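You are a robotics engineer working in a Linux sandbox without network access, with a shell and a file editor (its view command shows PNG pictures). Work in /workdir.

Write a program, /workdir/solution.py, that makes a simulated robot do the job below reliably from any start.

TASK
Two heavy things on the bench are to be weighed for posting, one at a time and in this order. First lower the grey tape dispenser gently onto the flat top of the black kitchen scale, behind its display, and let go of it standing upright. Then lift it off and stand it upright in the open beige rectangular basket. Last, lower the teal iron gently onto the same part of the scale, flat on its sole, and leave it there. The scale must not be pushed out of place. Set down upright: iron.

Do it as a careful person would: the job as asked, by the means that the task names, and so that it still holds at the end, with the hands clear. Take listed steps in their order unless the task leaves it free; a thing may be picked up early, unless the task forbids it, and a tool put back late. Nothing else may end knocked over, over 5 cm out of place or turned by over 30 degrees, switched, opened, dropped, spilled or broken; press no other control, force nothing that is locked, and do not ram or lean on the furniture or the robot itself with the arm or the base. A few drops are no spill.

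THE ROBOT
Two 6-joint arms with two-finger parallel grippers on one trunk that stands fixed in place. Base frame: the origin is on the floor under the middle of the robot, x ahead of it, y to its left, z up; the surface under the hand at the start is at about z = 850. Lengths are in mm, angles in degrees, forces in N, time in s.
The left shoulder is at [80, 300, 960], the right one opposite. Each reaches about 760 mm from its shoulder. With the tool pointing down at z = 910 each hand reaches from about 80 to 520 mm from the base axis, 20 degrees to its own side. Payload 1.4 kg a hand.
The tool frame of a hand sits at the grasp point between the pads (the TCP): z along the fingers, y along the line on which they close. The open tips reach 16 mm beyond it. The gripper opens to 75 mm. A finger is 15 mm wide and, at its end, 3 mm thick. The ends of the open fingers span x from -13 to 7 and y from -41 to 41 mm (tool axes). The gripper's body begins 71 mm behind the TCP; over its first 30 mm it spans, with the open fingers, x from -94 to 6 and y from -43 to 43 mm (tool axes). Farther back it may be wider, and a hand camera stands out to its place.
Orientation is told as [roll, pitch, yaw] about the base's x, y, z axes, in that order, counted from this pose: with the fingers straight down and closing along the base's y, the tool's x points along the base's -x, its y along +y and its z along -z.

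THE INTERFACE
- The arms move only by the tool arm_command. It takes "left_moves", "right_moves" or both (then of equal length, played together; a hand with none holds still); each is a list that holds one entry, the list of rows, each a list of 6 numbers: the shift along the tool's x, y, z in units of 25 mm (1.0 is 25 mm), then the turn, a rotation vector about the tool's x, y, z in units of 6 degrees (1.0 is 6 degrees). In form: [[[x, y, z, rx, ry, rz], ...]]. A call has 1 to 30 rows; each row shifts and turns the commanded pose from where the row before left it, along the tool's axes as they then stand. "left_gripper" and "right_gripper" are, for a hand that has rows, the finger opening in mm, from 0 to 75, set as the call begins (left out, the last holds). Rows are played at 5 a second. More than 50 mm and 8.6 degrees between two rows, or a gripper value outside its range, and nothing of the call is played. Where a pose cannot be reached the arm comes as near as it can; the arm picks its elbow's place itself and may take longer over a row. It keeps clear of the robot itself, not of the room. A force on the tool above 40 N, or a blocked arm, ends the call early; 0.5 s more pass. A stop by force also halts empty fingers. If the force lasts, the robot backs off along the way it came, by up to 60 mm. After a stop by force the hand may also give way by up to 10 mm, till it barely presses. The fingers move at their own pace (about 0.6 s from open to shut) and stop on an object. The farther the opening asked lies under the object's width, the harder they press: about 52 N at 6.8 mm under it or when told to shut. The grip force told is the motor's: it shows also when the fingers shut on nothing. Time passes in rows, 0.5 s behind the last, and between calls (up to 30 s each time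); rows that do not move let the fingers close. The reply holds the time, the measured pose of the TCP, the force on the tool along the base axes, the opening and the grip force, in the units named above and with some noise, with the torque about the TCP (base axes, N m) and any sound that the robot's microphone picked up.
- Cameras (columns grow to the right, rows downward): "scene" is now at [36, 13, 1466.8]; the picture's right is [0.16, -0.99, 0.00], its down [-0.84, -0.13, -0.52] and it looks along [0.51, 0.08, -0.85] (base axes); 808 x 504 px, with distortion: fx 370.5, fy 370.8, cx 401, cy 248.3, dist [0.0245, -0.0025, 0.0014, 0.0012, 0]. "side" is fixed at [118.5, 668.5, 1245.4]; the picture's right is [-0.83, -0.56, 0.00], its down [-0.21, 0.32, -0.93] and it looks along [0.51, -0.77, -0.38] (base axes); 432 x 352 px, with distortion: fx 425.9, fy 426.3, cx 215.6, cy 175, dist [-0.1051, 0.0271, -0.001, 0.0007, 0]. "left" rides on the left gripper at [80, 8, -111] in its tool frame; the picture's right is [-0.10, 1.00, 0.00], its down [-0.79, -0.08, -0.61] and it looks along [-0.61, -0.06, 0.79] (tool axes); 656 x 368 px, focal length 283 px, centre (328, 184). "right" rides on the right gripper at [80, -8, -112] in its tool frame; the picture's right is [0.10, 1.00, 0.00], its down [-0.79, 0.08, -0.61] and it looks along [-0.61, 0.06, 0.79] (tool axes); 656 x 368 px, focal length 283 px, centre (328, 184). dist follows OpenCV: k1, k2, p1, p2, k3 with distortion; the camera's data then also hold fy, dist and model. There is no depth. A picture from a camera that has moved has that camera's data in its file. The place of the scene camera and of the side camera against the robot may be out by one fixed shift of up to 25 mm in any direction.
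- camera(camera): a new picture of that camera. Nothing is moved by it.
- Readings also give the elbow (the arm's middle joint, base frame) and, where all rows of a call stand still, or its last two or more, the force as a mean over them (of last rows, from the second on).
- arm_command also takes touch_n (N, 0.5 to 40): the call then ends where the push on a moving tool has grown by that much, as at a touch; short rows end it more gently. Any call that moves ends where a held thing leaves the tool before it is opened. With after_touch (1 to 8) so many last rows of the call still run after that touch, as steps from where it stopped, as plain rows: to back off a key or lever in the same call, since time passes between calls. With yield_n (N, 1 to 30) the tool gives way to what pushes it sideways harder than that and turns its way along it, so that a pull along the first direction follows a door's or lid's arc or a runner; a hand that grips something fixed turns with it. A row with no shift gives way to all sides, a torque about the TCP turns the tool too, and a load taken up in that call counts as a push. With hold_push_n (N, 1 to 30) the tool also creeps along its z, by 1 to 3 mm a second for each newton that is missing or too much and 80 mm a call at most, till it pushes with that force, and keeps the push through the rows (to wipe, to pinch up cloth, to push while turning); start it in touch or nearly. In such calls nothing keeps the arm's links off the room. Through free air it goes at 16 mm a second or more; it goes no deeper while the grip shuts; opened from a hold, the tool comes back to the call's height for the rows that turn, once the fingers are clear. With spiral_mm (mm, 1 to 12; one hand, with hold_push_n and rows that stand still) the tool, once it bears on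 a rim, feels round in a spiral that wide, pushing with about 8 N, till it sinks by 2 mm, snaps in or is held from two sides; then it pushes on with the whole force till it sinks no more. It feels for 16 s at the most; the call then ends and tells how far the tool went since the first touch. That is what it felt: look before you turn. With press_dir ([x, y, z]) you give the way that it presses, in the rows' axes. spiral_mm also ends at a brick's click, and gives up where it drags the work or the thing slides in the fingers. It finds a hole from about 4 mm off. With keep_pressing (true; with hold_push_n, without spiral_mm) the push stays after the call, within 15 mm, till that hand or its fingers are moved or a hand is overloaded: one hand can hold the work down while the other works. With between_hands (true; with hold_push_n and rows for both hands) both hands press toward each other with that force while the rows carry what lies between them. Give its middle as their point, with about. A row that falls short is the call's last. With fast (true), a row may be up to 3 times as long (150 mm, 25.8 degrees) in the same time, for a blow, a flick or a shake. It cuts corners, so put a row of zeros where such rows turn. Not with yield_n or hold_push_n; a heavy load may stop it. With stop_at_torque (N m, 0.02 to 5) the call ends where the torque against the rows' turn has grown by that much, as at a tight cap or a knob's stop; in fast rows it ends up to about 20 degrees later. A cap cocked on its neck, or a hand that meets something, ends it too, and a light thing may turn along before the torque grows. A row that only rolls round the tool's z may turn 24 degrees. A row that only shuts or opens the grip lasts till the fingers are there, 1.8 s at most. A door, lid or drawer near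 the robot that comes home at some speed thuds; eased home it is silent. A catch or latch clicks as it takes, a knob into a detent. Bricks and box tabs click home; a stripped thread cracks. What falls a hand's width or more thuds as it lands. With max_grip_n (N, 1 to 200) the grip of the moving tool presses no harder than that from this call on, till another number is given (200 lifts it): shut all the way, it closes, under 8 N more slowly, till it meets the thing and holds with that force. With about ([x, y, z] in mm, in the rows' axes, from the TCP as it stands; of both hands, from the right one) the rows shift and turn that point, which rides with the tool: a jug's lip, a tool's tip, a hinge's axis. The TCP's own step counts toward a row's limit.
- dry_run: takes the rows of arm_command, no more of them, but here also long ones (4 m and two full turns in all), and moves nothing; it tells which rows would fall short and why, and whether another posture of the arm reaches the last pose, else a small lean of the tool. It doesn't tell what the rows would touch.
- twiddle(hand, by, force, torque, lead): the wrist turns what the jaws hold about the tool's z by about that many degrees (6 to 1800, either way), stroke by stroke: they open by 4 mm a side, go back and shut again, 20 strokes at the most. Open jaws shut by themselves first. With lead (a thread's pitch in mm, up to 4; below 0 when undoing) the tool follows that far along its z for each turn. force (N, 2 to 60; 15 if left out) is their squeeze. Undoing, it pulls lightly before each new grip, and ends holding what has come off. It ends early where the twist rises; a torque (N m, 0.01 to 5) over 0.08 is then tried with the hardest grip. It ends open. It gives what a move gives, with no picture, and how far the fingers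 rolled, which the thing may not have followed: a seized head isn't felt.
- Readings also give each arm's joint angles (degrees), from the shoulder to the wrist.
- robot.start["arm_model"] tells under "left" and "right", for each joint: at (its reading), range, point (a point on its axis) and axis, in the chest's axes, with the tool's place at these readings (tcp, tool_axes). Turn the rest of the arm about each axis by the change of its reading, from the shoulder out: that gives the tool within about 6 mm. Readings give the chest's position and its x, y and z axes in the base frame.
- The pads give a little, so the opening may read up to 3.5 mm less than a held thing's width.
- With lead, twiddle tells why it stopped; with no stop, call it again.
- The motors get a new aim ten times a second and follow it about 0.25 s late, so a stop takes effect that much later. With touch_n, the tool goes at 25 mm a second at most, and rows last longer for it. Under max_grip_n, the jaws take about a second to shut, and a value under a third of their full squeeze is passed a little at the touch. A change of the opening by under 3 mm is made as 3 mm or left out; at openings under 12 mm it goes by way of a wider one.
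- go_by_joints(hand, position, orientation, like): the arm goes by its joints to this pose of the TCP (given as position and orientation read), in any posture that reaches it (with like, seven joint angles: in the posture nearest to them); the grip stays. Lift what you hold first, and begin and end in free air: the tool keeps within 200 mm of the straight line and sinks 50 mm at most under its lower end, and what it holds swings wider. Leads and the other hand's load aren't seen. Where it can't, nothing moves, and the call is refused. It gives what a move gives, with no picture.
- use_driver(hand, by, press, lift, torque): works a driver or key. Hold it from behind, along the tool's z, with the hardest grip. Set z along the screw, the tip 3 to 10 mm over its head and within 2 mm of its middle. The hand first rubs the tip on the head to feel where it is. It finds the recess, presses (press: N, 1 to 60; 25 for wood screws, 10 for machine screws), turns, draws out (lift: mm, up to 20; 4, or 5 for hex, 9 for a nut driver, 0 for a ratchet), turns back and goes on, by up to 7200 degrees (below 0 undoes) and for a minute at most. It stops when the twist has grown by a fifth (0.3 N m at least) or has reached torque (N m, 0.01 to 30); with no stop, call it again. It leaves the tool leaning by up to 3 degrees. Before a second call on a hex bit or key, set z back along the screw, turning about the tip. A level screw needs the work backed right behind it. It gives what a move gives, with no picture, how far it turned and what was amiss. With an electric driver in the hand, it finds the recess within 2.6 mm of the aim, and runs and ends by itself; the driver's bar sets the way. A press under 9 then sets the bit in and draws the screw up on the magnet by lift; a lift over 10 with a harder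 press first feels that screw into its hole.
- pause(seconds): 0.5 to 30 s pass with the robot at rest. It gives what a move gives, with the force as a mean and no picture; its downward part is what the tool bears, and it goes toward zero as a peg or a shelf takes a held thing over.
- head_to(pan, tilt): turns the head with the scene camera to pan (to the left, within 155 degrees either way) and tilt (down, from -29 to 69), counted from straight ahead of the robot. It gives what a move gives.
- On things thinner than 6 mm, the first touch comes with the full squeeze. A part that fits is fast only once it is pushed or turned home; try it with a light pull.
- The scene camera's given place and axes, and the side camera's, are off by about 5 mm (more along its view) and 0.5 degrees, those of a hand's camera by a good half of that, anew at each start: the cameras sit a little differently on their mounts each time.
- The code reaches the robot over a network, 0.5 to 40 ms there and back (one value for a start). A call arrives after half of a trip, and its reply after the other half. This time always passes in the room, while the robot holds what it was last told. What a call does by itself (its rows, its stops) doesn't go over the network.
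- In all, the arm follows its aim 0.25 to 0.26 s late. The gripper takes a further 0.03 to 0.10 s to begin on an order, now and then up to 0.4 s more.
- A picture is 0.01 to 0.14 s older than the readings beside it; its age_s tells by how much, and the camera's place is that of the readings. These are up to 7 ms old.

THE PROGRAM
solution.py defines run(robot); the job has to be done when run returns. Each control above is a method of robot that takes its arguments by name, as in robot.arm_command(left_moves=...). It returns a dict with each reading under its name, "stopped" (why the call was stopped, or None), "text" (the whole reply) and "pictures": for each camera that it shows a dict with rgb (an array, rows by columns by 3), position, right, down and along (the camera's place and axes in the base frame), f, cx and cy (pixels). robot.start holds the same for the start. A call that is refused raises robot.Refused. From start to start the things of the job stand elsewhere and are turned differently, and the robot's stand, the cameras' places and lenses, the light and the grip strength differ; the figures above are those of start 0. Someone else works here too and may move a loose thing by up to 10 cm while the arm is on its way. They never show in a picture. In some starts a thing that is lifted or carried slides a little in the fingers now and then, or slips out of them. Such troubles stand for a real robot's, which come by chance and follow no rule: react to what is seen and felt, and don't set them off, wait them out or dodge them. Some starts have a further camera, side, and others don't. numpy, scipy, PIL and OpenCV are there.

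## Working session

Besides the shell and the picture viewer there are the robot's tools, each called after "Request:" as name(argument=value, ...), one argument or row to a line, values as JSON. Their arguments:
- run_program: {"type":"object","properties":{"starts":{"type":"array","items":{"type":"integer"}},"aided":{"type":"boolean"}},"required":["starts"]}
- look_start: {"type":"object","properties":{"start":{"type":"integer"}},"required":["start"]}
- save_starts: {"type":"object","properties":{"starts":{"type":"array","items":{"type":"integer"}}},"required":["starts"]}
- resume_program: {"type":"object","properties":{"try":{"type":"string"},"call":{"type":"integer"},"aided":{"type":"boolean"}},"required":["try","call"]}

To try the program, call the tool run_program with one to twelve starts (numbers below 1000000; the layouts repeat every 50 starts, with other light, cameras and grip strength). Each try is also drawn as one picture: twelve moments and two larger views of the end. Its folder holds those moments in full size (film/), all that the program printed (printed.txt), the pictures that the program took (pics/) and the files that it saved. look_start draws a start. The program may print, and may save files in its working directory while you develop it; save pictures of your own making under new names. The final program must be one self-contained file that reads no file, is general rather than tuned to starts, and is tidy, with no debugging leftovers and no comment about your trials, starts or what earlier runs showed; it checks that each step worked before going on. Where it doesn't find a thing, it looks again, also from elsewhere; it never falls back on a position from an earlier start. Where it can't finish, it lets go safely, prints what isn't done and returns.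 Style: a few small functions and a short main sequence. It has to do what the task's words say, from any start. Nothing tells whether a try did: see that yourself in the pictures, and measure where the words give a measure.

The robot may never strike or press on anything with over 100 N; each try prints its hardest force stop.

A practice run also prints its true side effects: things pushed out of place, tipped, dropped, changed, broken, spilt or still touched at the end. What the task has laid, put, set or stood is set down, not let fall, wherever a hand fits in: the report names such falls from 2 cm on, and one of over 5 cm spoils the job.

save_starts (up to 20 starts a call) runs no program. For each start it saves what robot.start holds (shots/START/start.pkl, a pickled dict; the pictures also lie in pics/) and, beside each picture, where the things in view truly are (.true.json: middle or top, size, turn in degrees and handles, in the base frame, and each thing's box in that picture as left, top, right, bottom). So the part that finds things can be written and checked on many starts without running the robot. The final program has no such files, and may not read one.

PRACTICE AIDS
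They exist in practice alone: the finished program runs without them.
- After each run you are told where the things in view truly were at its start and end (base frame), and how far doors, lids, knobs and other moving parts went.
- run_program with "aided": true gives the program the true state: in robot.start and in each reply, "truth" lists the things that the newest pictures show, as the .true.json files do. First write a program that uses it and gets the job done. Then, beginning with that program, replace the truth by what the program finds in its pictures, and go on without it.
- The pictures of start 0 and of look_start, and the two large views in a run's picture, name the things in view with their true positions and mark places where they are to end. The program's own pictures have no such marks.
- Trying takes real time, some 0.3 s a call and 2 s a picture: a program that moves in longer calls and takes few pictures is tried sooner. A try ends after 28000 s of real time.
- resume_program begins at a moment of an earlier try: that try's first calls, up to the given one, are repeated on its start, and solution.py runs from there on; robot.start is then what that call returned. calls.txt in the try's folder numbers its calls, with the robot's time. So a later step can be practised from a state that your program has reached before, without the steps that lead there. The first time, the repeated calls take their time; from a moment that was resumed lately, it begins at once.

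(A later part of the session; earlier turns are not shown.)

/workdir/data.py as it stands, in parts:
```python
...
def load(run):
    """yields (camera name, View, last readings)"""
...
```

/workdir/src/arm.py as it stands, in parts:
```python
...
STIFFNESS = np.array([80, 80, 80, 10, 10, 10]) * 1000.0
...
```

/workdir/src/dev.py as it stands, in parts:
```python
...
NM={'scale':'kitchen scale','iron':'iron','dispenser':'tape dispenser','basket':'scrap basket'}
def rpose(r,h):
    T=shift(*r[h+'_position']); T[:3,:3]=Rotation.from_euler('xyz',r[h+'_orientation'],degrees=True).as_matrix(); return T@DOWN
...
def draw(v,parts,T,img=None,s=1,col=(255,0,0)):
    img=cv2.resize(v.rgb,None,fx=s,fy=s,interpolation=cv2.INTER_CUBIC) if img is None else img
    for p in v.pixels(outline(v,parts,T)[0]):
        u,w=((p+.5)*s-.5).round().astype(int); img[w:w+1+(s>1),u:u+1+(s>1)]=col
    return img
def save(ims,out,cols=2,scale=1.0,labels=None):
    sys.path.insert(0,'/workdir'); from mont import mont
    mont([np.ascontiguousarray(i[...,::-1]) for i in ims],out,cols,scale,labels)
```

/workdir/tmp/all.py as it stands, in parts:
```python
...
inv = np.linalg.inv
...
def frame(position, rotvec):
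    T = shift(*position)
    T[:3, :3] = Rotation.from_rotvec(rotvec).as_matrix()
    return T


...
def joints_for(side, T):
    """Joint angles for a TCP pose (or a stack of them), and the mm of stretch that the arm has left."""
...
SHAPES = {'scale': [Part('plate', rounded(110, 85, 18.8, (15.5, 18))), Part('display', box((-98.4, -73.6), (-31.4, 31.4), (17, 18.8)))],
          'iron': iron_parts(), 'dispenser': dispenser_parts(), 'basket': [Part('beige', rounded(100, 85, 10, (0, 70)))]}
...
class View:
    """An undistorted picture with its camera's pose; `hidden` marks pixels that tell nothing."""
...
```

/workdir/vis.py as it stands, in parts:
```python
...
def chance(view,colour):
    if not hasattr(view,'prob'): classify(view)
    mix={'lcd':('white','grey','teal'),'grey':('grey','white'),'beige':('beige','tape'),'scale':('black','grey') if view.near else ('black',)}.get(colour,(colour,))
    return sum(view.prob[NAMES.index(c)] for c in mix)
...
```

```bash
cd /workdir; cat $(ls -d runs/* | tail -1)/out.txt
```

```text
  6  13.9 survey             |sc[-3 -5  0]-0 |ba[ 5 -2  0]-1 |ir[ -4 -10   0]1 |di[-2 -2  0]-0
PLAN dispenser ['scale', 'basket'] 0.15 [16.  0. 27.] 47 spot [18.  0.] 120
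  8  24.6 examine dispenser  m0.57 n245 x 1.0 d[-0.6 -0.1  2.9] |sc[11  2  0]0 |ba[15  6  0]-1 |di[11  5  0]0 z850 t0
 10  26.8 examine dispenser  m0.48 n323 x 0.1 d[ 0.2 -0.1 -0.2] |sc[11  1  0]0 |ba[15  6  0]-1 |di[12  4  0]0 z850 t0
 14  31.6 held dispenser     m0.31 n356 x 0.5 d[-2.3 -0.7 -0.8] w58 grip[14.8 -0.2 26.8] rot[ 0.5 -0.3  0.2] |sc[11  1  0]0 |ba[15  6  0]-1 |di[10  2  0]-0 z850 t0
   !! 35.6 stopped in row 5 (left hand): the held thing left the tool; the commanded pose is now the measured one []
TROUBLE stopped in row 5 (left hand): the held thing left the tool; the commanded pose is now the measured one
 23  47.2 survey             |sc[11  1  0]0 |ba[15  6  0]-1 |ir[10 -4  0]1 |di[11  4  0]-0
PLAN dispenser ['scale', 'basket'] 0.19 [16.  0. 27.] 47 spot [18.  0.] 125
 25  54.1 examine dispenser  m0.54 n270 x 0.4 d[-0.2 -0.4  1.3] |sc[12  1  0]-0 |ba[14  4  0]-1 |di[12  4  0]-0 z850 t0
 27  56.0 examine dispenser  m0.52 n313 x 0.1 d[ 0.4  0.6 -0. ] |sc[11  1  0]-0 |ba[14  5  0]-1 |di[12  4  0]-0 z850 t0
 32  61.9 held dispenser     m0.33 n362 x 0.3 d[-1.7 -0.8 -0.7] w58 grip[13.9 -0.1 27.3] rot[ 0.5 -0.   0.1] |sc[12  1  0]-0 |ba[14  5  0]-1 |di[10  2  0]1 z850 t0
   !! 65.9 stopped in row 5 (left hand): the held thing left the tool; the commanded pose is now the measured one []
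TROUBLE stopped in row 5 (left hand): the held thing left the tool; the commanded pose is now the measured one
 41  77.5 survey             |sc[12  1  0]0 |ba[14  5  0]-1 |ir[11 -5  0]1 |di[11  4  0]-0
PLAN dispenser ['scale', 'basket'] 0.19 [16.  0. 27.] 47 spot [18.  0.] 125
 43  84.6 examine dispenser  m0.54 n270 x 0.2 d[-0.2 -0.2  1. ] |sc[12  0  0]-0 |ba[13  4  0]-1 |di[11  3  0]-0 z850 t0
 45  86.6 examine dispenser  m0.51 n317 x 0.1 d[ 0.2  0.3 -0.1] |sc[12  0  0]-0 |ba[13  4  0]-1 |di[12  4  0]-0 z850 t0
 50  92.3 held dispenser     m0.31 n366 x 1.1 d[-2.9 -2.4 -1.2] w58 grip[13.4  0.4 27.3] rot[ 0.7  0.4 -0.4] |sc[12  0  0]-0 |ba[14  4  0]-1 |di[9 1 0]0 z850 t0
 53  95.4 held dispenser     m0.28 n376 x 1.8 d[-0.8  0.3 -4.5] w58 grip[12.7  1.1 31.5] rot[-0.4 -0.3 -0.7] |sc[12  0  0]-0 |ba[14  4  0]-1 |di[9 2 2]2 z874 t1
   !! 99.8 stopped in row 15 (left hand): the held thing left the tool; the commanded pose is now the measured one []
TROUBLE stopped in row 15 (left hand): the held thing left the tool; the commanded pose is now the measured one
 61 112.0 survey             |sc[12  0  0]0 |ba[13  4  0]-1 |ir[11 -5  0]1 |di[12  2  0]-0
 63 118.8 examine basket     m0.55 n141 x 0.7 d[-2.6 -3.  -1.6] |sc[13 -1  0]-0 |ba[12  1  0]0 z850 t0
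 65 120.4 examine basket     m0.58 n181 x 0.4 d[ 2.4  0.4 -0.5] |sc[13 -1  0]-0 |ba[13  1  0]0 z850 t0
PLAN dispenser ['basket'] 0.16 [16.  0. 27.] 47 spot [-8.  6.] 180
 67 123.8 examine dispenser  m0.59 n266 x 0.8 d[-0.8 -1.   1.5] |sc[13 -2  0]-0 |ba[12  1  0]-0 |di[14  0  0]-0 z850 t0
 69 125.7 examine dispenser  m0.52 n315 x 0.7 d[-1.5 -0.2  1. ] |sc[14 -2  0]-0 |ba[12  0  0]-0 |di[13  0  0]-0 z850 t0
 74 131.7 held dispenser     m0.36 n347 x 0.3 d[-1.5  1.   1.2] w58 grip[14.9  0.2 23.5] rot[ 0.1 -0.2 -0.3] |sc[14 -2  0]-0 |ba[13  0  0]-0 |di[11  0  1]-0 z850 t0
 77 134.6 held dispenser     m0.36 n348 x 0.1 d[-0.5  0.6  0. ] w58 grip[14.5  0.6 23.5] rot[-0.   0.2 -0.5] |sc[14 -3  0]-0 |ba[13  0  0]-0 |di[11  0  2]1 z862 t1
   !! 137.6 stopped in row 8 (left hand): the held thing left the tool; the commanded pose is now the measured one []
TROUBLE stopped in row 8 (left hand): the held thing left the tool; the commanded pose is now the measured one
 85 148.8 survey             |sc[15 -3  0]-0 |ba[13  0  0]-0 |ir[12 -8  0]1 |di[15  1  0]-0
 87 155.7 examine basket     m0.53 n140 x 0.4 d[ 1.  -1.6 -0.5] |sc[15 -3  0]-0 |ba[13  0  0]-0 z850 t0
 89 157.2 examine basket     m0.57 n171 x 1.1 d[2.  2.5 0.3] |sc[15 -3  0]-0 |ba[14  0  0]-0 z850 t0
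PLAN dispenser ['basket'] 0.16 [16.  0. 27.] 47 spot [-8.  6.] 180
 91 160.4 examine dispenser  m0.04 n240 x 0.7 d[-0.5  2.  -0.1] |sc[15 -3  0]-0 |ba[13  0  0]-0 |di[ 33 -56   0]6 z850 t0
TROUBLE the dispenser is not where it was
 98 171.6 survey             |sc[15 -3  0]-0 |ba[13  0  0]-0 |ir[12 -8  0]1 |di[14  2  0]0
100 178.5 examine basket     m0.55 n144 x 0.2 d[ 0.7 -0.9  0.6] |sc[15 -3  0]0 |ba[13  0  0]-0 z850 t0
102 180.0 examine basket     m0.58 n183 x 0.4 d[0.6 1.9 0.8] |sc[15 -3  0]0 |ba[13  0  0]-0 z850 t0
PLAN dispenser ['basket'] 0.16 [16.  0. 27.] 47 spot [-8.  6.] 180
104 183.3 examine dispenser  m0.57 n248 x 0.8 d[-2.3 -2.7 -0.2] |sc[15 -3  0]0 |ba[13  0  0]-0 |di[12  0  0]0 z850 t0
106 185.3 examine dispenser  m0.59 n318 x 0.4 d[1.1 0.3 0. ] |sc[15 -3  0]0 |ba[13  0  0]-0 |di[12  0  0]0 z850 t0
109 189.2 held dispenser     m0.43 n344 x 0.1 d[ 0.3  0.7 -0.5] w58 grip[16.9 -0.4 26.7] rot[-0.   0.4  0.2] |sc[15 -3  0]0 |ba[14  0  0]-0 |di[12 -1 -1]0 z850 t0
112 192.2 held dispenser     m0.42 n347 x 0.2 d[0.5 1.  0.3] w58 grip[16.7  0.4 26.7] rot[ 0.  -0.8 -0.9] |sc[15 -3  0]-0 |ba[14  0  0]-0 |di[12  0  0]2 z865 t0
115 198.9 over               off[-0.2 -1.3  2.7] [-0.2  0.1 -0.1]
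116 198.9 held dispenser     m0.12 n344 x 0.0 d[-0.1 -0.3  0.1] w58 grip[16.7  0.4 26.6] rot[-0.  0.  0.] |sc[16 -4  0]-0 |ba[14 -1  0]-0 |di[20  0  9]1 z932 t5
119 201.2 held dispenser     m0.11 n344 x 0.0 d[ 0.1 -0.3  0. ] w58 grip[16.7  0.4 26.6] rot[-0.  0.  0.] |sc[16 -4  0]-0 |ba[14 -1  0]-0 |di[20  1  9]1 z926 t5
120 203.6 in                 off[-1.1  1.1  4.5] [-0.4 -4.4  0.2]
124 209.8 touch              off[-1.6  0.2  1. ] [-0.1 -0.4  0.1]
125 210.9 relax              off[-4.6  0.2 -1.5] [ 0.2  0.1 -0.3]
126 210.9 held dispenser     m0.00 n  0 x 0.0 d[0. 0. 0.] w58 grip[16.7  0.4 26.7] rot[-0.  0. -0.] |sc[15 -3  0]-0 |ba[14  0  0]-0 |di[15 -1  1]1 z856 t0
129 216.0 examine dispenser  m0.57 n119 x 0.1 d[0.1 0.6 0.3] |sc[15 -4  0]-0 |ba[14 -1  0]-0 |di[15  0  0]1 z856 t0
PLAN iron ['scale'] 0.05 [ 10.6   1.3 123.7] 28 spot [18. -0.] -95
133 225.6 examine iron       m0.61 n180 x 1.5 d[-2.5  2.2 -3.8] |sc[14 -4  0]-0 |ba[13 -1  0]-0 |ir[11 -7  0]0 z850 t0
135 227.5 examine iron       m0.62 n256 x 1.8 d[-0.3 -0.2 -0.7] |sc[13 -5  0]-0 |ba[13 -3  0]-0 |ir[ 9 -8  0]0 z850 t0
140 233.6 held iron          m0.65 n217 x 0.4 d[ 0.8  2.6 -0. ] w29 grip[  9.9   2.  122.4] rot[ 1.4 -0.2  0.1] |sc[13 -5  0]-0 |ba[13 -2  0]-0 |ir[11 -5  3]-0 z850 t0
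143 236.7 held iron          m0.55 n230 x 5.4 d[10.5 -8.3 -2.8] w29 grip[  9.9   1.  125.9] rot[-0.9 -5.8 -2. ] |sc[13 -5  0]-0 |ba[13 -2  0]-0 |ir[ 15 -11  17]0 z860 t6
146 246.3 over               off[0.9 0.2 0.2] [-0.1 -0.2  0.2]
147 246.3 held iron          m0.60 n239 x 4.5 d[-2.5 14.3 -1.4] w29 grip[ 11.6   0.5 128. ] rot[ 1.7 -5.2 -2.1] |sc[10 -7  0]-1 |ba[12 -5  0]-1 |ir[ 4  4 14]1 z865 t7
151 252.2 touch              off[-2.   0.5  2. ] [ 0.2 -0.3 -0.2]
152 253.4 relax              off[-6.4  0.1 -6.3] [-0.1  1.3  0.5]
153 253.4 held iron          m0.67 n244 x 0.3 d[-1.4 -2.4  1.1] w29 grip[ 10.6   0.5 127.2] rot[0.6 0.5 0.5] |sc[ 9 -7  0]-1 |ba[11 -6  0]-1 |ir[ 6 -3 -4]0 z868 t0
156 258.5 examine iron       m0.64 n227 x 1.6 d[ 4.2 -0.1 -3.1] |sc[ 8 -8  0]-1 |ba[11 -7  0]-1 |ir[ 9 -4  0]1 z868 t0
END 264.3
```

View /workdir/runs/017_start10/film.png

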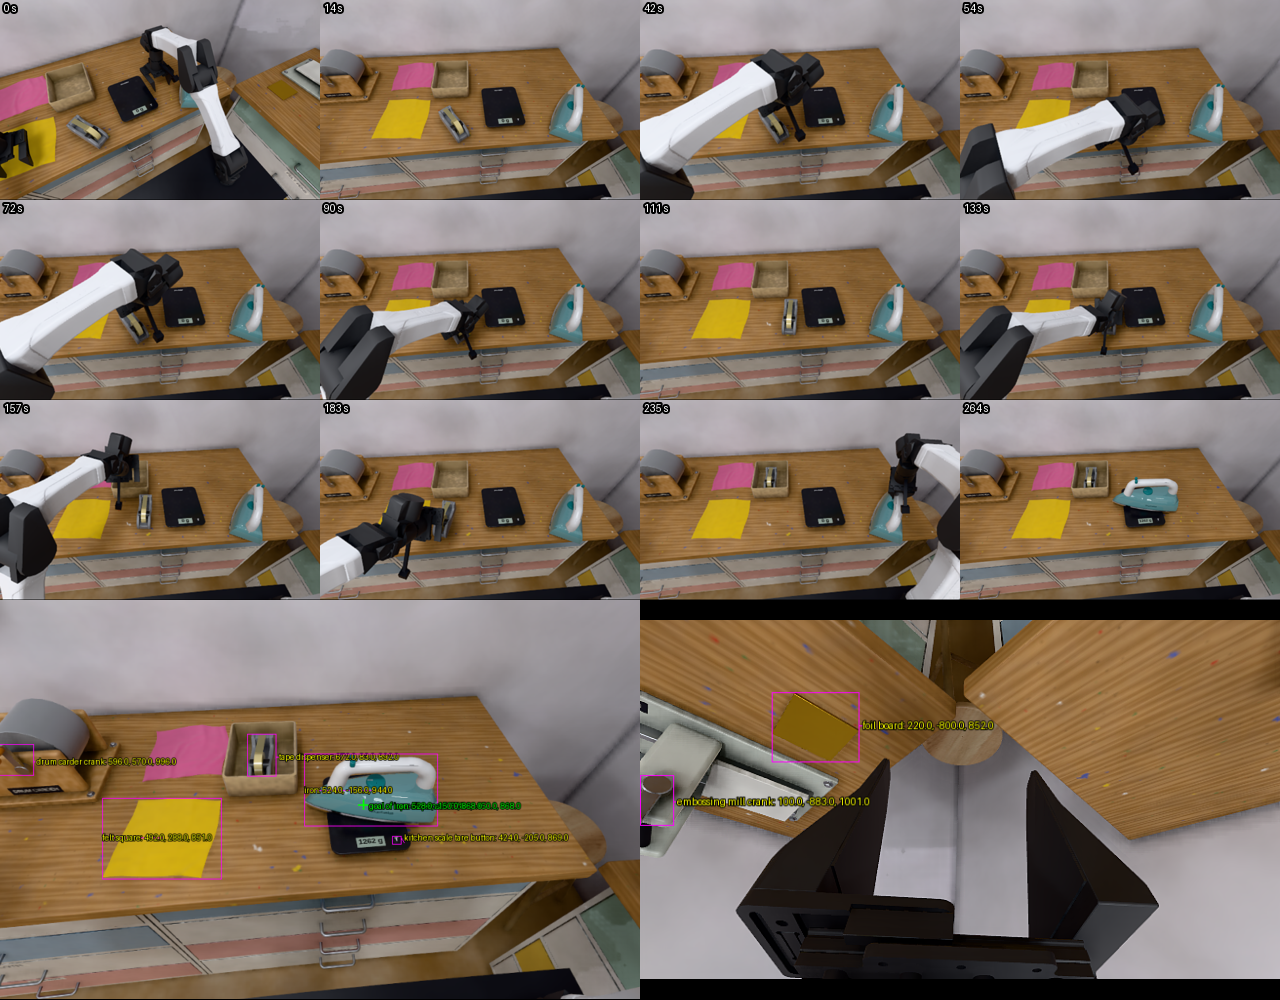

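```bash
cd /workdir; cat > lg.py <<'E'
import sys; sys.path.insert(0,'src')
from dev import *
run,a,b=sys.argv[1],int(sys.argv[2]),int(sys.argv[3]); name=NM[sys.argv[4]] if len(sys.argv)>4 else 'tape dispenser'; h='right' if name=='iron' else 'left'
log=pickle.load(open(glob.glob('runs/'+run+'*')[0]+'/log.pkl','rb'))
for k in range(a,b+1):
    r=log[k]; t=[t for t in r.get('truth',[]) if t['name']==name and 'centre' in t]; c=r['call']
    o=f"{k:3d} {c[0][:6]} "+(f"rows{len(c[1][h+'_moves'][0]):3d}" if h+'_moves' in c[1] else '       ')
    if 't' in r: o+=f" t{r['t']:6.1f} {r[h+'_position']} {r[h+'_orientation']} w{r[h+'_width']} g{r[h+'_gripper_force']} Fz{r[h+'_ft_force'][2]}"
    if t: t=t[0]; o+=f" | {[int(x) for x in t['centre']]} y{t['yaw']:.0f} t{t['tilt']} z{t['foot_top_z'][0]:.0f}"
    print(o,'STOP' if r.get('stopped') else '')
E
python3 lg.py 017 10 19; python3 lg.py 017 32 36;  python3 lg.py 017 50 56; python3 lg.py 017 74 80; python3 lg.py 017 109 125; python3 lg.py 017 139 153 iron; cat runs/017*/printed.txt | head
```

```text
 10 camera         | [424, 66, 886] y-148 t0 z850 
 11 arm_co rows  9 t  29.4 [421.0, 68.8, 875.9] [1.3, -46.7, 31.7] w74.9 g0.0 Fz1.3 | [424, 66, 886] y-148 t0 z850 
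 12 arm_co rows  2 t  30.3 [420.7, 68.0, 876.4] [1.7, -46.8, 31.6] w74.9 g0.1 Fz0.0 | [424, 66, 886] y-148 t0 z850 
 13 arm_co rows  3 t  31.6 [421.5, 66.8, 876.4] [1.3, -46.8, 31.9] w58.0 g55.7 Fz-0.2 | [424, 66, 886] y-148 t0 z850 
 14 camera         | [424, 66, 886] y-148 t0 z850 
 15 arm_co rows  3 t  33.3 [421.3, 66.9, 877.4] [1.4, -47.0, 32.0] w58.0 g55.6 Fz-6.2 | [423, 67, 886] y-148 t0 z850 
 16 arm_co rows  5 t  35.6 [432.9, 64.5, 940.5] [-4.2, -49.7, 36.4] w0.0 g42.6 Fz-0.2 | [421, 67, 886] y-148 t0 z850 STOP
 17 arm_co rows  3 t  36.7 [432.9, 64.5, 940.5] [-4.2, -49.7, 36.4] w0.0 g43.8 Fz-0.4 | [421, 67, 886] y-148 t0 z850 
 18 arm_co rows  3 t  38.2 [432.9, 64.5, 940.5] [-4.2, -49.7, 36.4] w74.9 g0.1 Fz-0.3 | [421, 67, 886] y-148 t0 z850 
 19 arm_co rows  6 t  39.9 [406.1, 50.2, 972.4] [-3.4, -49.6, 35.7] w74.9 g0.0 Fz-3.9 | [421, 67, 886] y-148 t0 z850 
 32 camera         | [421, 67, 886] y-149 t0 z850 
 33 arm_co rows  3 t  63.6 [419.6, 67.9, 879.2] [1.4, -46.7, 31.7] w58.0 g55.7 Fz-6.7 | [421, 67, 888] y-148 t0 z851 
 34 arm_co rows  5 t  65.9 [427.2, 70.0, 932.3] [-2.0, -49.7, 34.7] w18.4 g56.2 Fz-1.0 | [421, 66, 888] y-148 t3 z850 STOP
 35 arm_co rows  3 t  67.0 [427.2, 70.0, 932.4] [-2.0, -49.7, 34.7] w18.4 g56.1 Fz0.1 | [421, 66, 888] y-148 t3 z850 
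 36 arm_co rows  3 t  68.5 [426.7, 71.0, 932.4] [-1.7, -49.7, 34.4] w74.9 g0.0 Fz-0.9 | [420, 68, 886] y-148 t0 z850 
 50 camera         | [420, 68, 886] y-148 t0 z850 
 51 arm_co rows  3 t  93.9 [419.4, 67.7, 878.0] [0.4, -47.1, 32.1] w58.0 g56.4 Fz-6.1 | [420, 67, 886] y-148 t0 z850 
 52 arm_co rows  5 t  95.4 [417.2, 68.7, 907.4] [0.7, -47.3, 32.0] w58.0 g56.3 Fz-8.5 | [418, 68, 911] y-149 t1 z874 
 53 camera         | [418, 68, 911] y-149 t1 z874 
 54 arm_co rows 27 t  99.8 [491.9, -51.7, 960.6] [-6.0, -54.1, -8.7] w0.0 g43.0 Fz0.4 | [454, -2, 886] y173 t0 z850 STOP
 55 arm_co rows  3 t 100.9 [491.9, -51.7, 960.5] [-6.0, -54.1, -8.7] w0.0 g43.0 Fz-0.1 | [454, -2, 886] y173 t0 z850 
 56 arm_co rows  3 t 102.4 [491.9, -51.7, 960.6] [-6.0, -54.1, -8.7] w74.9 g0.1 Fz0.0 | [454, -2, 886] y173 t0 z850 
 74 camera         | [454, -2, 886] y173 t0 z850 
 75 arm_co rows  3 t 133.3 [450.1, 4.6, 871.7] [-0.7, -45.7, -5.3] w58.0 g56.1 Fz-4.8 | [454, -1, 886] y172 t0 z850 
 76 arm_co rows  4 t 134.6 [447.7, 4.5, 885.3] [0.3, -44.8, -6.3] w58.0 g56.3 Fz-8.9 | [453, 0, 899] y172 t1 z862 
 77 camera         | [453, 0, 899] y172 t1 z862 
 78 arm_co rows 17 t 137.6 [515.8, 30.1, 999.7] [-7.4, -53.6, 2.2] w0.0 g43.5 Fz0.7 | [483, 19, 886] y174 t0 z850 STOP
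 79 arm_co rows  3 t 138.7 [515.8, 30.1, 999.6] [-7.4, -53.6, 2.2] w0.0 g43.2 Fz0.3 | [483, 19, 886] y174 t0 z850 
 80 arm_co rows  3 t 140.2 [515.8, 30.2, 999.6] [-7.4, -53.6, 2.2] w74.5 g0.0 Fz0.7 | [483, 19, 886] y174 t0 z850 
109 camera         | [453, 105, 886] y164 t0 z850 
110 arm_co rows  3 t 190.9 [446.9, 110.9, 872.3] [-0.6, -45.2, -13.8] w58.0 g55.8 Fz-3.6 | [454, 104, 887] y164 t0 z850 
111 arm_co rows  4 t 192.2 [443.5, 112.9, 887.8] [0.1, -44.7, -14.2] w58.0 g56.0 Fz-10.6 | [451, 107, 902] y164 t0 z865 
112 camera         | [451, 107, 902] y164 t0 z865 
113 arm_co rows 17 t 197.1 [674.2, 84.9, 970.7] [-0.4, -52.1, -1.7] w58.0 g56.8 Fz-3.9 | [679, 81, 993] y176 t8 z947 
114 arm_co rows  2 t 198.0 [667.3, 87.2, 948.3] [0.4, -49.8, -2.6] w58.0 g56.1 Fz-4.8 | [667, 85, 950] y176 t3 z910 
115 arm_co rows  2 t 198.9 [668.8, 84.1, 962.6] [-0.5, -50.6, -1.9] w58.0 g56.3 Fz-6.4 | [672, 83, 975] y176 t5 z932 
116 camera         | [672, 83, 975] y176 t5 z932 
117 arm_co rows  2 t 200.1 [668.2, 86.1, 951.2] [0.1, -50.4, -1.8] w58.0 g56.0 Fz-5.2 | [672, 85, 963] y177 t5 z920 
118 arm_co rows  3 t 201.2 [668.6, 84.1, 956.8] [-0.7, -50.8, -1.5] w58.0 g55.7 Fz-7.0 | [672, 83, 969] y177 t5 z926 
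119 camera         | [672, 83, 969] y177 t5 z926 
120 arm_co rows  8 t 203.6 [668.5, 84.7, 928.6] [-1.0, -49.5, -1.0] w58.0 g56.0 Fz-3.7 | [673, 82, 941] y176 t4 z899 
121 arm_co rows  7 t 205.5 [669.9, 84.3, 887.9] [-0.7, -44.8, -1.3] w58.0 g55.7 Fz-4.6 | [673, 82, 899] y176 t1 z862 
122 arm_co rows  2 t 206.4 [668.8, 83.5, 883.5] [-0.5, -44.7, -1.8] w58.0 g56.0 Fz-6.6 | [672, 82, 893] y176 t1 z856 
123 arm_co rows  2 t 207.5 [670.0, 84.0, 891.8] [-0.3, -45.1, -1.5] w58.0 g56.2 Fz-7.1 | [674, 83, 902] y177 t0 z865 
124 arm_co rows  9 t 209.8 [667.8, 83.9, 881.4] [-0.7, -45.5, -1.3] w58.0 g56.4 Fz-4.0 | [674, 83, 892] y177 t0 z856 
125 arm_co rows  3 t 210.9 [664.8, 83.9, 878.9] [-0.3, -45.0, -2.0] w58.0 g56.1 Fz-1.0 | [672, 83, 892] y176 t0 z856 
139 arm_co rows  3 t 233.6 [447.1, -428.8, 967.9] [-13.6, -22.5, -24.1] w28.8 g56.1 Fz-0.5 | [450, -429, 926] y152 t0 z850 
140 camera         | [450, -429, 926] y152 t0 z850 
141 arm_co rows  3 t 235.2 [447.1, -430.4, 969.8] [-13.6, -22.8, -24.3] w28.8 g56.0 Fz-10.1 | [450, -429, 926] y152 t0 z850 
142 arm_co rows  5 t 236.7 [449.7, -426.4, 994.5] [-14.5, -21.3, -23.4] w29.2 g55.9 Fz-15.9 | [456, -429, 950] y154 t6 z860 
143 camera         | [456, -429, 950] y154 t6 z860 
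144 arm_co rows 18 t 241.2 [490.5, -309.2, 992.2] [-12.3, -15.5, 28.6] w29.2 g55.8 Fz-17.1 | [497, -303, 946] y-152 t6 z856 
145 arm_co rows 18 t 245.4 [534.6, -163.2, 1005.3] [-12.8, -17.9, 86.9] w29.2 g55.8 Fz-16.7 | [534, -151, 958] y-94 t7 z865 
146 arm_co rows  2 t 246.3 [537.4, -162.6, 1005.0] [-13.1, -17.9, 86.9] w29.2 g55.8 Fz-14.5 | [537, -150, 958] y-94 t7 z865 
147 camera         | [537, -150, 958] y-94 t7 z865 
148 arm_co rows  4 t 247.9 [532.3, -166.3, 996.6] [-14.8, -12.9, 85.0] w29.2 g55.9 Fz-6.1 | [533, -157, 948] y-96 t3 z866 
149 arm_co rows  3 t 249.0 [530.5, -164.4, 1001.5] [-15.1, -13.2, 85.2] w29.2 g56.0 Fz-14.1 | [531, -154, 953] y-95 t4 z866 
150 arm_co rows  2 t 249.9 [530.7, -166.0, 1007.8] [-15.4, -13.4, 84.9] w29.2 g55.9 Fz-8.6 | [531, -154, 959] y-95 t5 z871 
151 arm_co rows  9 t 252.2 [529.8, -164.3, 997.1] [-15.7, -13.7, 85.0] w29.2 g55.7 Fz-3.5 | [530, -153, 950] y-96 t3 z865 
152 arm_co rows  3 t 253.4 [525.4, -164.7, 988.9] [-14.1, -13.3, 85.3] w29.2 g55.8 Fz-3.7 | [524, -156, 944] y-96 t0 z868 
153 camera         | [524, -156, 944] y-96 t0 z868 
```

```bash
cd /workdir; for r in runs/013* runs/012* runs/011* runs/014*; do echo $r; grep -E 'SLID|LOST|shut' $r/out.txt | cut -c1-110; done 2>/dev/null | head -120
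```

```text
runs/013_start10
shut    18.2 err [ 0.7 -1.7 -1. ] w 58.0 56.3 | [424, 67, 886] -148 0 850  
SLID 7.6 [ 0.1  1.4 -3.7  1.   0. ]
SLID 8.9 [-0.2 -1.3 -2.8  2.   0. ]
SLID 12.9 [ 0.2  1.6 -4.   1.   0. ]
shut    55.0 err [ 1.7 -0.4 -0.1] w 58.0 55.9 | [425, 70, 886] -148 0 850  
SLID 17.0 [-0.2 -0.3 -2.6  2.   0. ]
SLID 21.0 [ 0.5  2.6 -3.2  1.   0. ]
shut    92.2 err [ 1.3 -1.   0.4] w 58.0 55.3 | [426, 75, 886] -148 0 850  
SLID 3.1 [ -3.4  -1.5 -38.2   0.   -0.4]
SLID 5.7 [ -1.6   1.4 -38.    1.   -0.4]
SLID 7.0 [ -1.6  -2.4 -36.6   2.   -0.4]
SLID 8.4 [ -1.4   0.9 -37.9   1.   -0.4]
SLID 12.3 [ -2.4  -2.5 -36.7   2.   -0.4]
SLID 13.6 [ -1.6   1.3 -37.9   1.   -0.4]
SLID 14.9 [ -1.7  -1.5 -37.    2.   -0.4]
SLID 18.9 [ -1.7   1.4 -37.9   1.   -0.4]
SLID 20.2 [ -2.4  -2.4 -37.1   2.   -0.4]
SLID 21.5 [ -1.4   1.5 -38.1   1.   -0.4]
runs/013_start13
shut    17.6 err [ 1.6 -0.9 -0.2] w 57.7 54.8 | [457, 205, 886] -119 0 850  
shut    55.1 err [ 1.6 -0.8 -0.7] w 57.7 55.0 | [456, 207, 886] -120 0 850  
SLID 5.0 [ 0.6  1.3 -4.9  1.   0. ]
SLID 18.5 [  0.1   1.7 -11.5   1.    0. ]
shut    92.3 err [ 2.1 -0.1  0.6] w 57.7 55.3 | [456, 209, 886] -120 0 850  
runs/013_start15
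shut    17.8 err [ 0.5  1.  -1.1] w 57.7 56.2 | [381, 112, 886] -68 0 850  
LOST 4.1 [  2.9  -9.7 -45.1   0.  -38.8] stopped in row 4 (left hand): the held thing left the tool; the comma
shut    35.5 err [ 0.9 -0.3  0.9] w 57.7 55.6 | [372, 136, 886] -68 0 850  
SLID 14.3 [-2.2  0.2 -5.6  4.   0.3]
shut    72.6 err [ 0.5 -0.2 -1.6] w 57.7 55.8 | [371, 134, 886] -68 0 850  
SLID 15.6 [-0.1  1.2 -3.5  1.   0.3]
runs/013_start3
shut    17.4 err [0.4 0.1 0.2] w 57.8 57.0 | [352, 125, 886] -96 0 850  
shut    54.4 err [ 0.5 -0.3 -0.5] w 57.8 56.5 | [354, 124, 886] -96 0 850  
SLID 3.6 [-1.6 -2.9 -0.2  0.   0. ]
SLID 5.0 [-0.4  0.2 -0.7  1.   0. ]
SLID 6.3 [-1.8 -2.8 -0.6  1.   0. ]
SLID 7.6 [-0.9 -0.1 -0.3  0.   0. ]
SLID 8.9 [-1.6 -3.  -0.3  0.   0. ]
SLID 10.3 [-0.6 -0.5 -0.7  1.   0. ]
SLID 11.6 [-1.6 -3.3 -0.4  1.   0. ]
SLID 12.9 [-1.   0.  -0.3  0.   0. ]
SLID 16.8 [-1.1 -3.4 -0.4  0.   0. ]
SLID 18.2 [-1.4  0.  -0.5  1.   0. ]
SLID 19.5 [-1.3 -2.8 -0.7  0.   0. ]
shut    91.2 err [ 0.6  0.3 -0.8] w 57.8 56.6 | [354, 121, 886] -96 0 850  
runs/013_start5
shut    17.9 err [ 0.2 -0.6 -0.6] w 57.8 59.0 | [360, 115, 886] 84 0 850  
SLID 10.5 [-0.1  1.3 -2.9  2.   0. ]
shut    55.1 err [-1.1  0.4 -0.5] w 57.8 58.8 | [359, 114, 886] 84 0 850  
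SLID 18.4 [-1.   1.7 -2.9  2.   0.2]
shut    92.3 err [ 0.2 -0.1  0.4] w 57.8 58.6 | [357, 112, 886] 85 0 850  
LOST 9.2 [ -2.3 -19.2 -45.3   1.  -38.8] stopped in row 4 (left hand): the held thing left the tool; the comma
runs/013_start8
shut    17.7 err [ 0.  -0.3 -0.1] w 57.8 59.7 | [435, 243, 886] 132 0 850  
SLID 2.7 [-1.   0.6 -4.9  1.   0.2]
SLID 9.4 [-0.9 -2.1 -4.9  1.   0. ]
SLID 16.1 [-1.1  1.  -7.1  2.   0. ]
shut    55.3 err [-0.3  1.   0.1] w 58.0 60.4 | [436, 242, 886] 132 0 850  
SLID 5.4 [-0.4  0.  -4.8  2.   0. ]
shut    93.0 err [-0.1 -0.3 -0.5] w 57.8 60.1 | [437, 240, 886] 131 0 850  
SLID 4.5 [ -0.4  -2.1 -35.1   1.   -0.3]
SLID 8.6 [ -0.8   1.1 -36.1   1.   -0.3]
SLID 12.6 [ -0.5  -1.9 -35.5   0.   -0.3]
SLID 14.0 [ -0.6   1.  -36.    1.   -0.3]
SLID 15.3 [  0.1  -2.3 -36.    0.   -0.3]
SLID 16.7 [ -0.9   0.3 -36.5   1.   -0.5]
runs/012_start11
runs/011_start11
runs/011_start17
shut    23.9 err [-0.5  0.6 -3.4] w 19.0 52.0 | [455, 143, 886] -177 0 850  
shut    50.6 err [1.  0.3 0.1] w 18.8 52.0 | [459, 145, 886] -176 0 850  
shut    78.0 err [ 0.3  0.2 -1.3] w 58.0 52.0 | [463, 145, 886] -177 0 850  
runs/014_start16
runs/014_start3
runs/014_start55
runs/014_start62
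runs/014_start68
runs/014_start7
```

```bash
cd /workdir; cat > lj.py <<'E'
import sys; sys.path.insert(0,'src')
from dev import *
from arm import STIFFNESS
run,a,b,h=sys.argv[1],int(sys.argv[2]),int(sys.argv[3]),sys.argv[4]
log=pickle.load(open(glob.glob('runs/'+run+'*')[0]+'/log.pkl','rb'))
aim=rpose(log[0],h)
np.set_printoptions(precision=2,suppress=True,linewidth=220,floatmode='fixed',sign=' ')
for k,r in enumerate(log[1:],1):
    c=r['call']
    if h+'_moves' in c[1]:
        before=aim
        for row in c[1][h+'_moves'][0]: aim=aim@frame(np.array(row[:3])*25,np.radians(np.array(row[3:])*6))
        if r['stopped']: aim=rpose(r,h)
    if a<=k<=b:
        if 't' in r:
            q=joints_for(h,rpose(r,h))[0]; qa=joints_for(h,aim)[0]
            print(k,len(c[1].get(h+'_moves',[[]])[0]),'q',q,'aim-q',qa-q,'aim',aim[:3,3].round(),'rd',np.array(r[h+'_joint angles'])[[1,3,4]])
        elif h in r['pictures']:
            v=View(r['pictures'][h]); M=inv(rpose(log[0],h))@View(log[0]['pictures'][h]).told; print(k,'cam q',joints_for(h,v.told@inv(M))[0])
E
python3 lj.py 017 108 126 left; python3 lj.py 017 139 153 right
```

```text
108 3 q [-28.78  14.44 123.78  -2.03   9.97 -10.54] aim-q [ 0.07  0.67 -0.57 -0.68 -0.03 -0.02] aim [ 450.00  110.00  871.00] rd [ 14.40 123.70  -2.00]
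109 cam q [-28.82  14.30 123.78  -1.89   9.89 -10.53]
110 3 q [-28.83  14.39 123.66  -2.37  10.01 -10.69] aim-q [ 0.12 -1.13 -2.01 -5.61  0.54  0.11] aim [ 476.00   98.00  908.00] rd [ 14.40 123.70  -2.40]
111 4 q [-28.98  11.98 122.23   2.07  10.44 -10.63] aim-q [-0.17 -2.67 -2.26 -4.90  0.77  0.50] aim [ 471.00   99.00  935.00] rd [  12.00  122.30    1.90]
112 cam q [-29.02  11.82 122.40   1.98  10.34 -10.55]
113 17 q [-22.46  61.86  25.70  42.12  15.85 -13.08] aim-q [ 0.16 -4.15  2.47 -8.04  1.00  0.08] aim [  691.00    83.00  1023.00] rd [ 61.90  25.60  42.20]
114 2 q [-22.38  59.22  34.57  38.23  15.37 -13.09] aim-q [-0.02 -3.29 -1.30 -5.81  0.68 -0.50] aim [  686.00    81.00  1011.00] rd [ 59.00  34.90  38.10]
115 2 q [-22.55  60.65  29.01  41.50  15.33 -13.42] aim-q [-0.14 -2.94 -0.41 -6.62  1.19 -0.37] aim [  687.00    78.00  1018.00] rd [ 60.50  29.30  41.40]
116 cam q [-22.62  59.90  30.38  40.79  15.35 -13.40]
117 2 q [-22.55  59.15  34.39  37.99  15.94 -13.59] aim-q [-0.05 -3.29 -2.40 -6.06  0.92 -0.41] aim [  688.00    80.00  1023.00] rd [ 59.00  34.60  37.90]
118 3 q [-22.59  59.12  33.43  38.44  15.51 -13.65] aim-q [-0.11 -3.31 -2.44 -5.97  0.55 -0.38] aim [  688.00    76.00  1029.00] rd [ 59.10  33.50  38.40]
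119 cam q [-22.62  58.62  34.29  38.01  15.46 -13.63]
120 8 q [-22.42  59.17  39.00  34.10  15.15 -14.22] aim-q [ 0.18 -1.07 -3.70 -4.69  0.36 -0.27] aim [ 692.00   78.00  980.00] rd [ 59.20  39.00  34.10]
121 7 q [-22.00  67.75  28.95  40.22  13.75 -14.96] aim-q [ 0.09 -2.15 -1.68 -5.37  0.45 -0.20] aim [ 693.00   77.00  937.00] rd [ 67.80  28.80  40.30]
122 2 q [-22.09  67.06  31.28  38.67  13.64 -14.69] aim-q [-0.14 -3.63 -1.71 -5.23  0.97 -0.11] aim [ 692.00   75.00  950.00] rd [ 67.00  31.30  38.70]
123 2 q [-22.13  67.76  28.18  40.78  14.16 -14.87] aim-q [-0.15 -4.72  0.58 -6.54  0.99 -0.30] aim [ 691.00   76.00  958.00] rd [ 67.90  27.80  41.00]
124 9 q [-22.18  64.61  36.97  34.68  14.05 -14.93] aim-q [-0.02 -3.27 -1.10 -5.99  0.30 -0.18] aim [ 692.00   75.00  941.00] rd [ 64.70  36.70  34.90]
125 3 q [-22.26  64.02  38.41  34.32  13.88 -14.61] aim-q [ 0.08  0.59 -1.44  0.36  0.17 -0.31] aim [ 668.00   84.00  881.00] rd [ 63.90  38.60  34.20]
126 cam q [-22.31  63.58  39.17  33.94  13.83 -14.56]
139 3 q [-12.41  21.35  82.88  56.36 -17.80  11.34] aim-q [ 0.45 -0.99 -0.44  0.47 -0.19  0.47] aim [ 448.00 -426.00  977.00] rd [ 21.30  82.90  56.40]
140 cam q [-12.38  21.40  82.76  56.51 -17.82  11.46]
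141 3 q [-12.61  21.18  82.73  56.37 -17.85  11.32] aim-q [ 0.65 -4.26 -2.87 -1.95 -2.54 -0.12] aim [ 462.00 -436.00 1018.00] rd [ 21.20  82.80  56.40]
142 5 q [-11.76  23.45  73.79  64.71 -18.43  11.43] aim-q [ 0.92 -2.98 -3.50 -0.93 -4.04  0.18] aim [ 461.00 -433.00 1037.00] rd [ 23.40  73.90  64.70]
143 cam q [-11.63  23.51  73.66  64.86 -18.51  11.56]
144 18 q [  2.97  26.82  69.01  64.99  -4.54 -24.72] aim-q [ 0.75 -4.44 -3.18 -2.61 -2.01 -0.56] aim [ 507.00 -309.00 1046.00] rd [ 26.80  69.10  64.90]
145 18 q [ 16.65  41.90  41.72  77.92  11.96 -66.27] aim-q [ 0.73 -3.34 -3.86 -3.38 -0.49 -0.67] aim [ 551.00 -153.00 1060.00] rd [ 41.90  41.70  77.90]
146 2 q [ 16.67  42.57  40.70  77.99  11.83 -66.20] aim-q [ 0.65 -3.61 -3.40 -3.76 -0.43 -0.14] aim [ 554.00 -153.00 1060.00] rd [ 42.60  40.60  78.10]
147 cam q [ 16.47  42.85  40.09  78.19  11.81 -66.38]
148 4 q [ 18.54  39.49  48.28  73.45   5.50 -63.87] aim-q [ 0.95 -4.96 -3.25 -3.60 -2.62 -0.06] aim [ 548.00 -160.00 1063.00] rd [ 39.50  48.30  73.40]
149 3 q [ 18.77  38.96  48.10  73.76   5.62 -63.73] aim-q [ 0.82 -4.80 -4.09 -3.11 -2.00 -0.01] aim [ 545.00 -158.00 1070.00] rd [ 39.00  48.00  73.80]
150 2 q [ 18.57  39.05  46.53  74.87   5.62 -63.54] aim-q [ 0.63 -4.41 -3.35 -4.06 -1.87 -0.12] aim [ 548.00 -160.00 1070.00] rd [ 39.00  46.70  74.80]
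151 9 q [ 18.75  37.20  52.25  70.60   5.72 -63.34] aim-q [ 0.51 -4.03 -1.68 -4.96 -1.85 -0.62] aim [ 549.00 -159.00 1049.00] rd [ 37.10  52.30  70.60]
152 3 q [ 18.74  37.37  53.45  70.87   6.19 -63.91] aim-q [ 0.02 -0.17 -1.21 -0.27 -0.47  0.57] aim [ 530.00 -164.00  997.00] rd [ 37.40  53.50  70.90]
153 cam q [ 18.50  37.52  53.16  70.88   6.17 -64.13]
```

```bash
cd /workdir; cat > vw.py <<'E'
import sys; sys.path.insert(0,'src')
from dev import *
run=glob.glob('runs/'+sys.argv[1]+'*')[0]; ks=[int(k) for k in sys.argv[2].split(',')]; mode=sys.argv[3] if len(sys.argv)>3 else ''
log=pickle.load(open(run+'/log.pkl','rb')); ims=[]
for k in ks:
    r=log[k]; c,p=list(r['pictures'].items())[0]; v=View(p); img=v.rgb.copy()
    for label,places,pose,tool in r.get('notes',[])[-1:]:
        if pose is not None: v.pose=pose
        if mode!='raw':
            for n,T in places.items(): draw(v,SHAPES[n],T,img)
    ims.append(img)
    if mode in v.chance: ims.append(np.dstack([(v.chance[mode].clip(0,1)*255).astype(np.uint8)]*3))
save(ims,'tmp/v.png',2,1.0 if len(ims)<=4 else .75,[k for k in ks for _ in range(len(ims)//len(ks))])
E
python3 vw.py 017 112,116,126,147
```

```text
(no output)
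```

View /workdir/tmp/v.png

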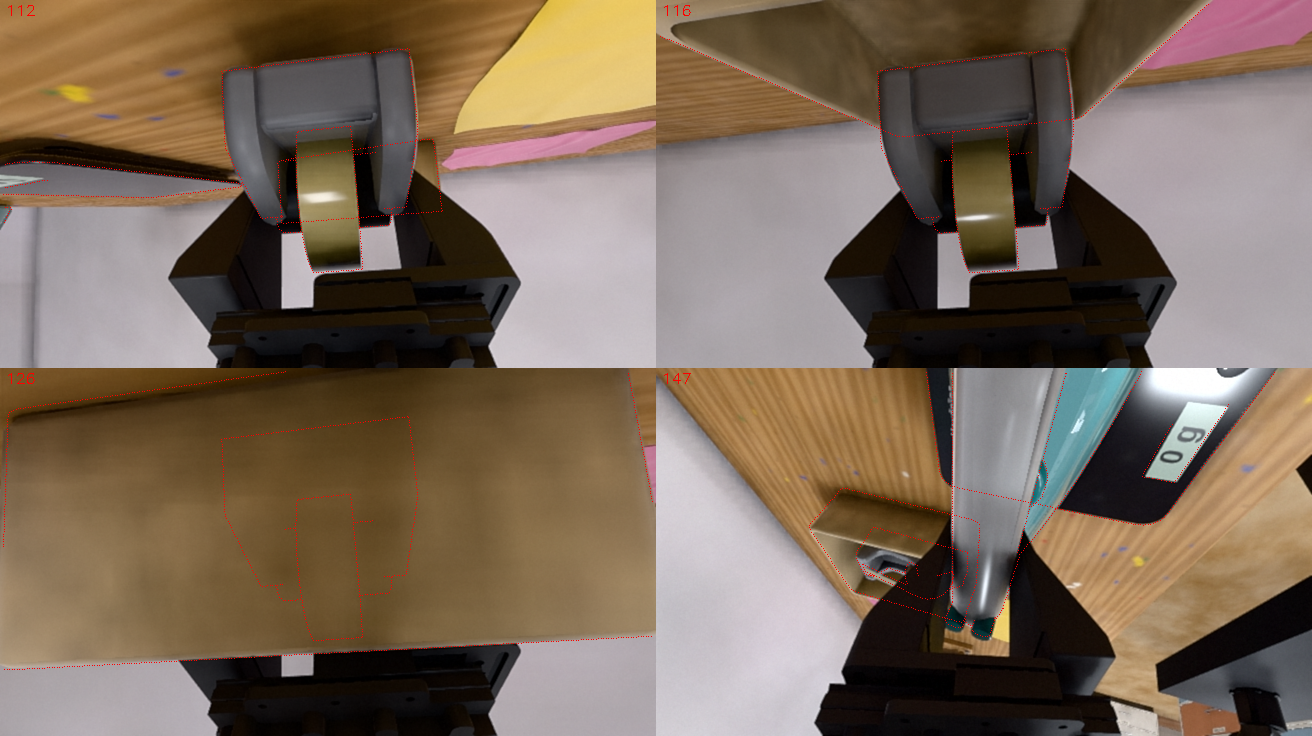

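```bash
cd /workdir; python3 vw.py 017 112,116 grey; python3 - <<'E'
import sys; sys.path.insert(0,'src')
from dev import *
np.set_printoptions(precision=2)
log=pickle.load(open('runs/017_start10/log.pkl','rb'))
for k,r in enumerate(log):
    if 'left' in r.get('pictures',{}):
        v=View(r['pictures']['left']); l=v.log
        hue = np.dstack([l[..., 0] - l[..., 1], l[..., 1] - l[..., 2], l.mean(2)])
        wood = (np.abs(hue[..., 0] - .33) < .17) & (np.abs(hue[..., 1] - .65) < .33) & (hue[..., 2] > 3.9)
        print(k,round(wood.mean(),2),np.median(hue[wood],0), 'grey patch',hue[85:95,280:340].mean((0,1)),'rail',hue[320:330,260:300].mean((0,1)))
E
```

```text
0 0.57 [0.28 0.44 4.94] grey patch [0.3  0.49 4.76] rail [ 0.08 -0.01  3.79]
8 0.26 [0.29 0.45 4.83] grey patch [0.13 0.28 4.61] rail [0.41 0.62 2.95]
10 0.26 [0.3  0.48 4.53] grey patch [0.13 0.54 3.54] rail [0.45 0.67 2.66]
14 0.3 [0.33 0.57 4.3 ] grey patch [ 0.12 -0.    3.87] rail [0.45 0.7  2.72]
25 0.26 [0.3  0.47 4.67] grey patch [0.12 0.27 4.42] rail [0.45 0.61 2.76]
27 0.28 [0.31 0.51 4.63] grey patch [0.12 0.61 3.5 ] rail [0.41 0.77 2.85]
32 0.33 [0.34 0.6  4.35] grey patch [ 0.11 -0.01  3.99] rail [0.44 0.78 2.8 ]
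43 0.26 [0.3  0.47 4.66] grey patch [0.11 0.26 4.48] rail [0.43 0.61 2.76]
45 0.28 [0.31 0.51 4.62] grey patch [0.13 0.69 3.48] rail [0.41 0.78 2.84]
50 0.32 [0.33 0.6  4.33] grey patch [ 0.1  -0.01  3.96] rail [0.44 0.76 2.77]
53 0.25 [0.3  0.49 4.48] grey patch [ 0.06 -0.02  3.94] rail [0.44 0.65 2.63]
63 0.18 [0.3  0.5  4.51] grey patch [0.19 0.38 4.58] rail [0.35 0.71 2.92]
65 0.21 [0.29 0.47 4.57] grey patch [0.19 0.4  4.45] rail [0.37 0.77 2.97]
67 0.24 [0.3  0.51 4.68] grey patch [0.11 0.27 4.4 ] rail [0.41 0.48 2.7 ]
69 0.25 [0.3  0.5  4.62] grey patch [0.09 0.42 3.79] rail [0.4  0.59 2.76]
74 0.27 [0.31 0.55 4.52] grey patch [ 0.06 -0.02  4.2 ] rail [0.48 0.58 2.76]
77 0.25 [0.31 0.54 4.55] grey patch [ 0.04 -0.03  4.21] rail [0.43 0.56 2.8 ]
87 0.18 [0.3  0.5  4.62] grey patch [0.19 0.38 4.67] rail [0.37 0.82 3.  ]
89 0.21 [0.28 0.48 4.61] grey patch [0.16 0.28 4.67] rail [0.36 0.81 3.02]
91 0.22 [0.3  0.51 4.63] grey patch [0.32 0.58 4.49] rail [0.37 0.74 2.86]
100 0.19 [0.3  0.5  4.55] grey patch [0.2  0.42 4.5 ] rail [0.41 0.8  2.91]
102 0.21 [0.29 0.48 4.55] grey patch [0.18 0.36 4.48] rail [0.38 0.82 2.97]
104 0.27 [0.3  0.55 4.64] grey patch [0.1  0.24 4.51] rail [0.39 0.35 2.73]
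106 0.24 [0.3  0.54 4.6 ] grey patch [0.09 0.4  3.95] rail [0.39 0.62 2.89]
109 0.24 [0.31 0.55 4.57] grey patch [ 0.04 -0.02  4.44] rail [0.4  0.7  2.96]
112 0.22 [0.31 0.54 4.69] grey patch [ 0.03 -0.03  4.55] rail [0.36 0.73 3.11]
116 0.18 [0.23 0.43 4.32] grey patch [0.08 0.02 4.21] rail [0.39 0.84 2.92]
119 0.17 [0.23 0.43 4.32] grey patch [0.07 0.01 4.21] rail [0.39 0.84 2.94]
126 0.59 [0.24 0.48 4.45] grey patch [0.28 0.65 4.2 ] rail [0.36 0.61 2.76]
129 0.24 [0.27 0.48 4.67] grey patch [0.16 0.3  4.66] rail [0.37 1.   3.14]
```

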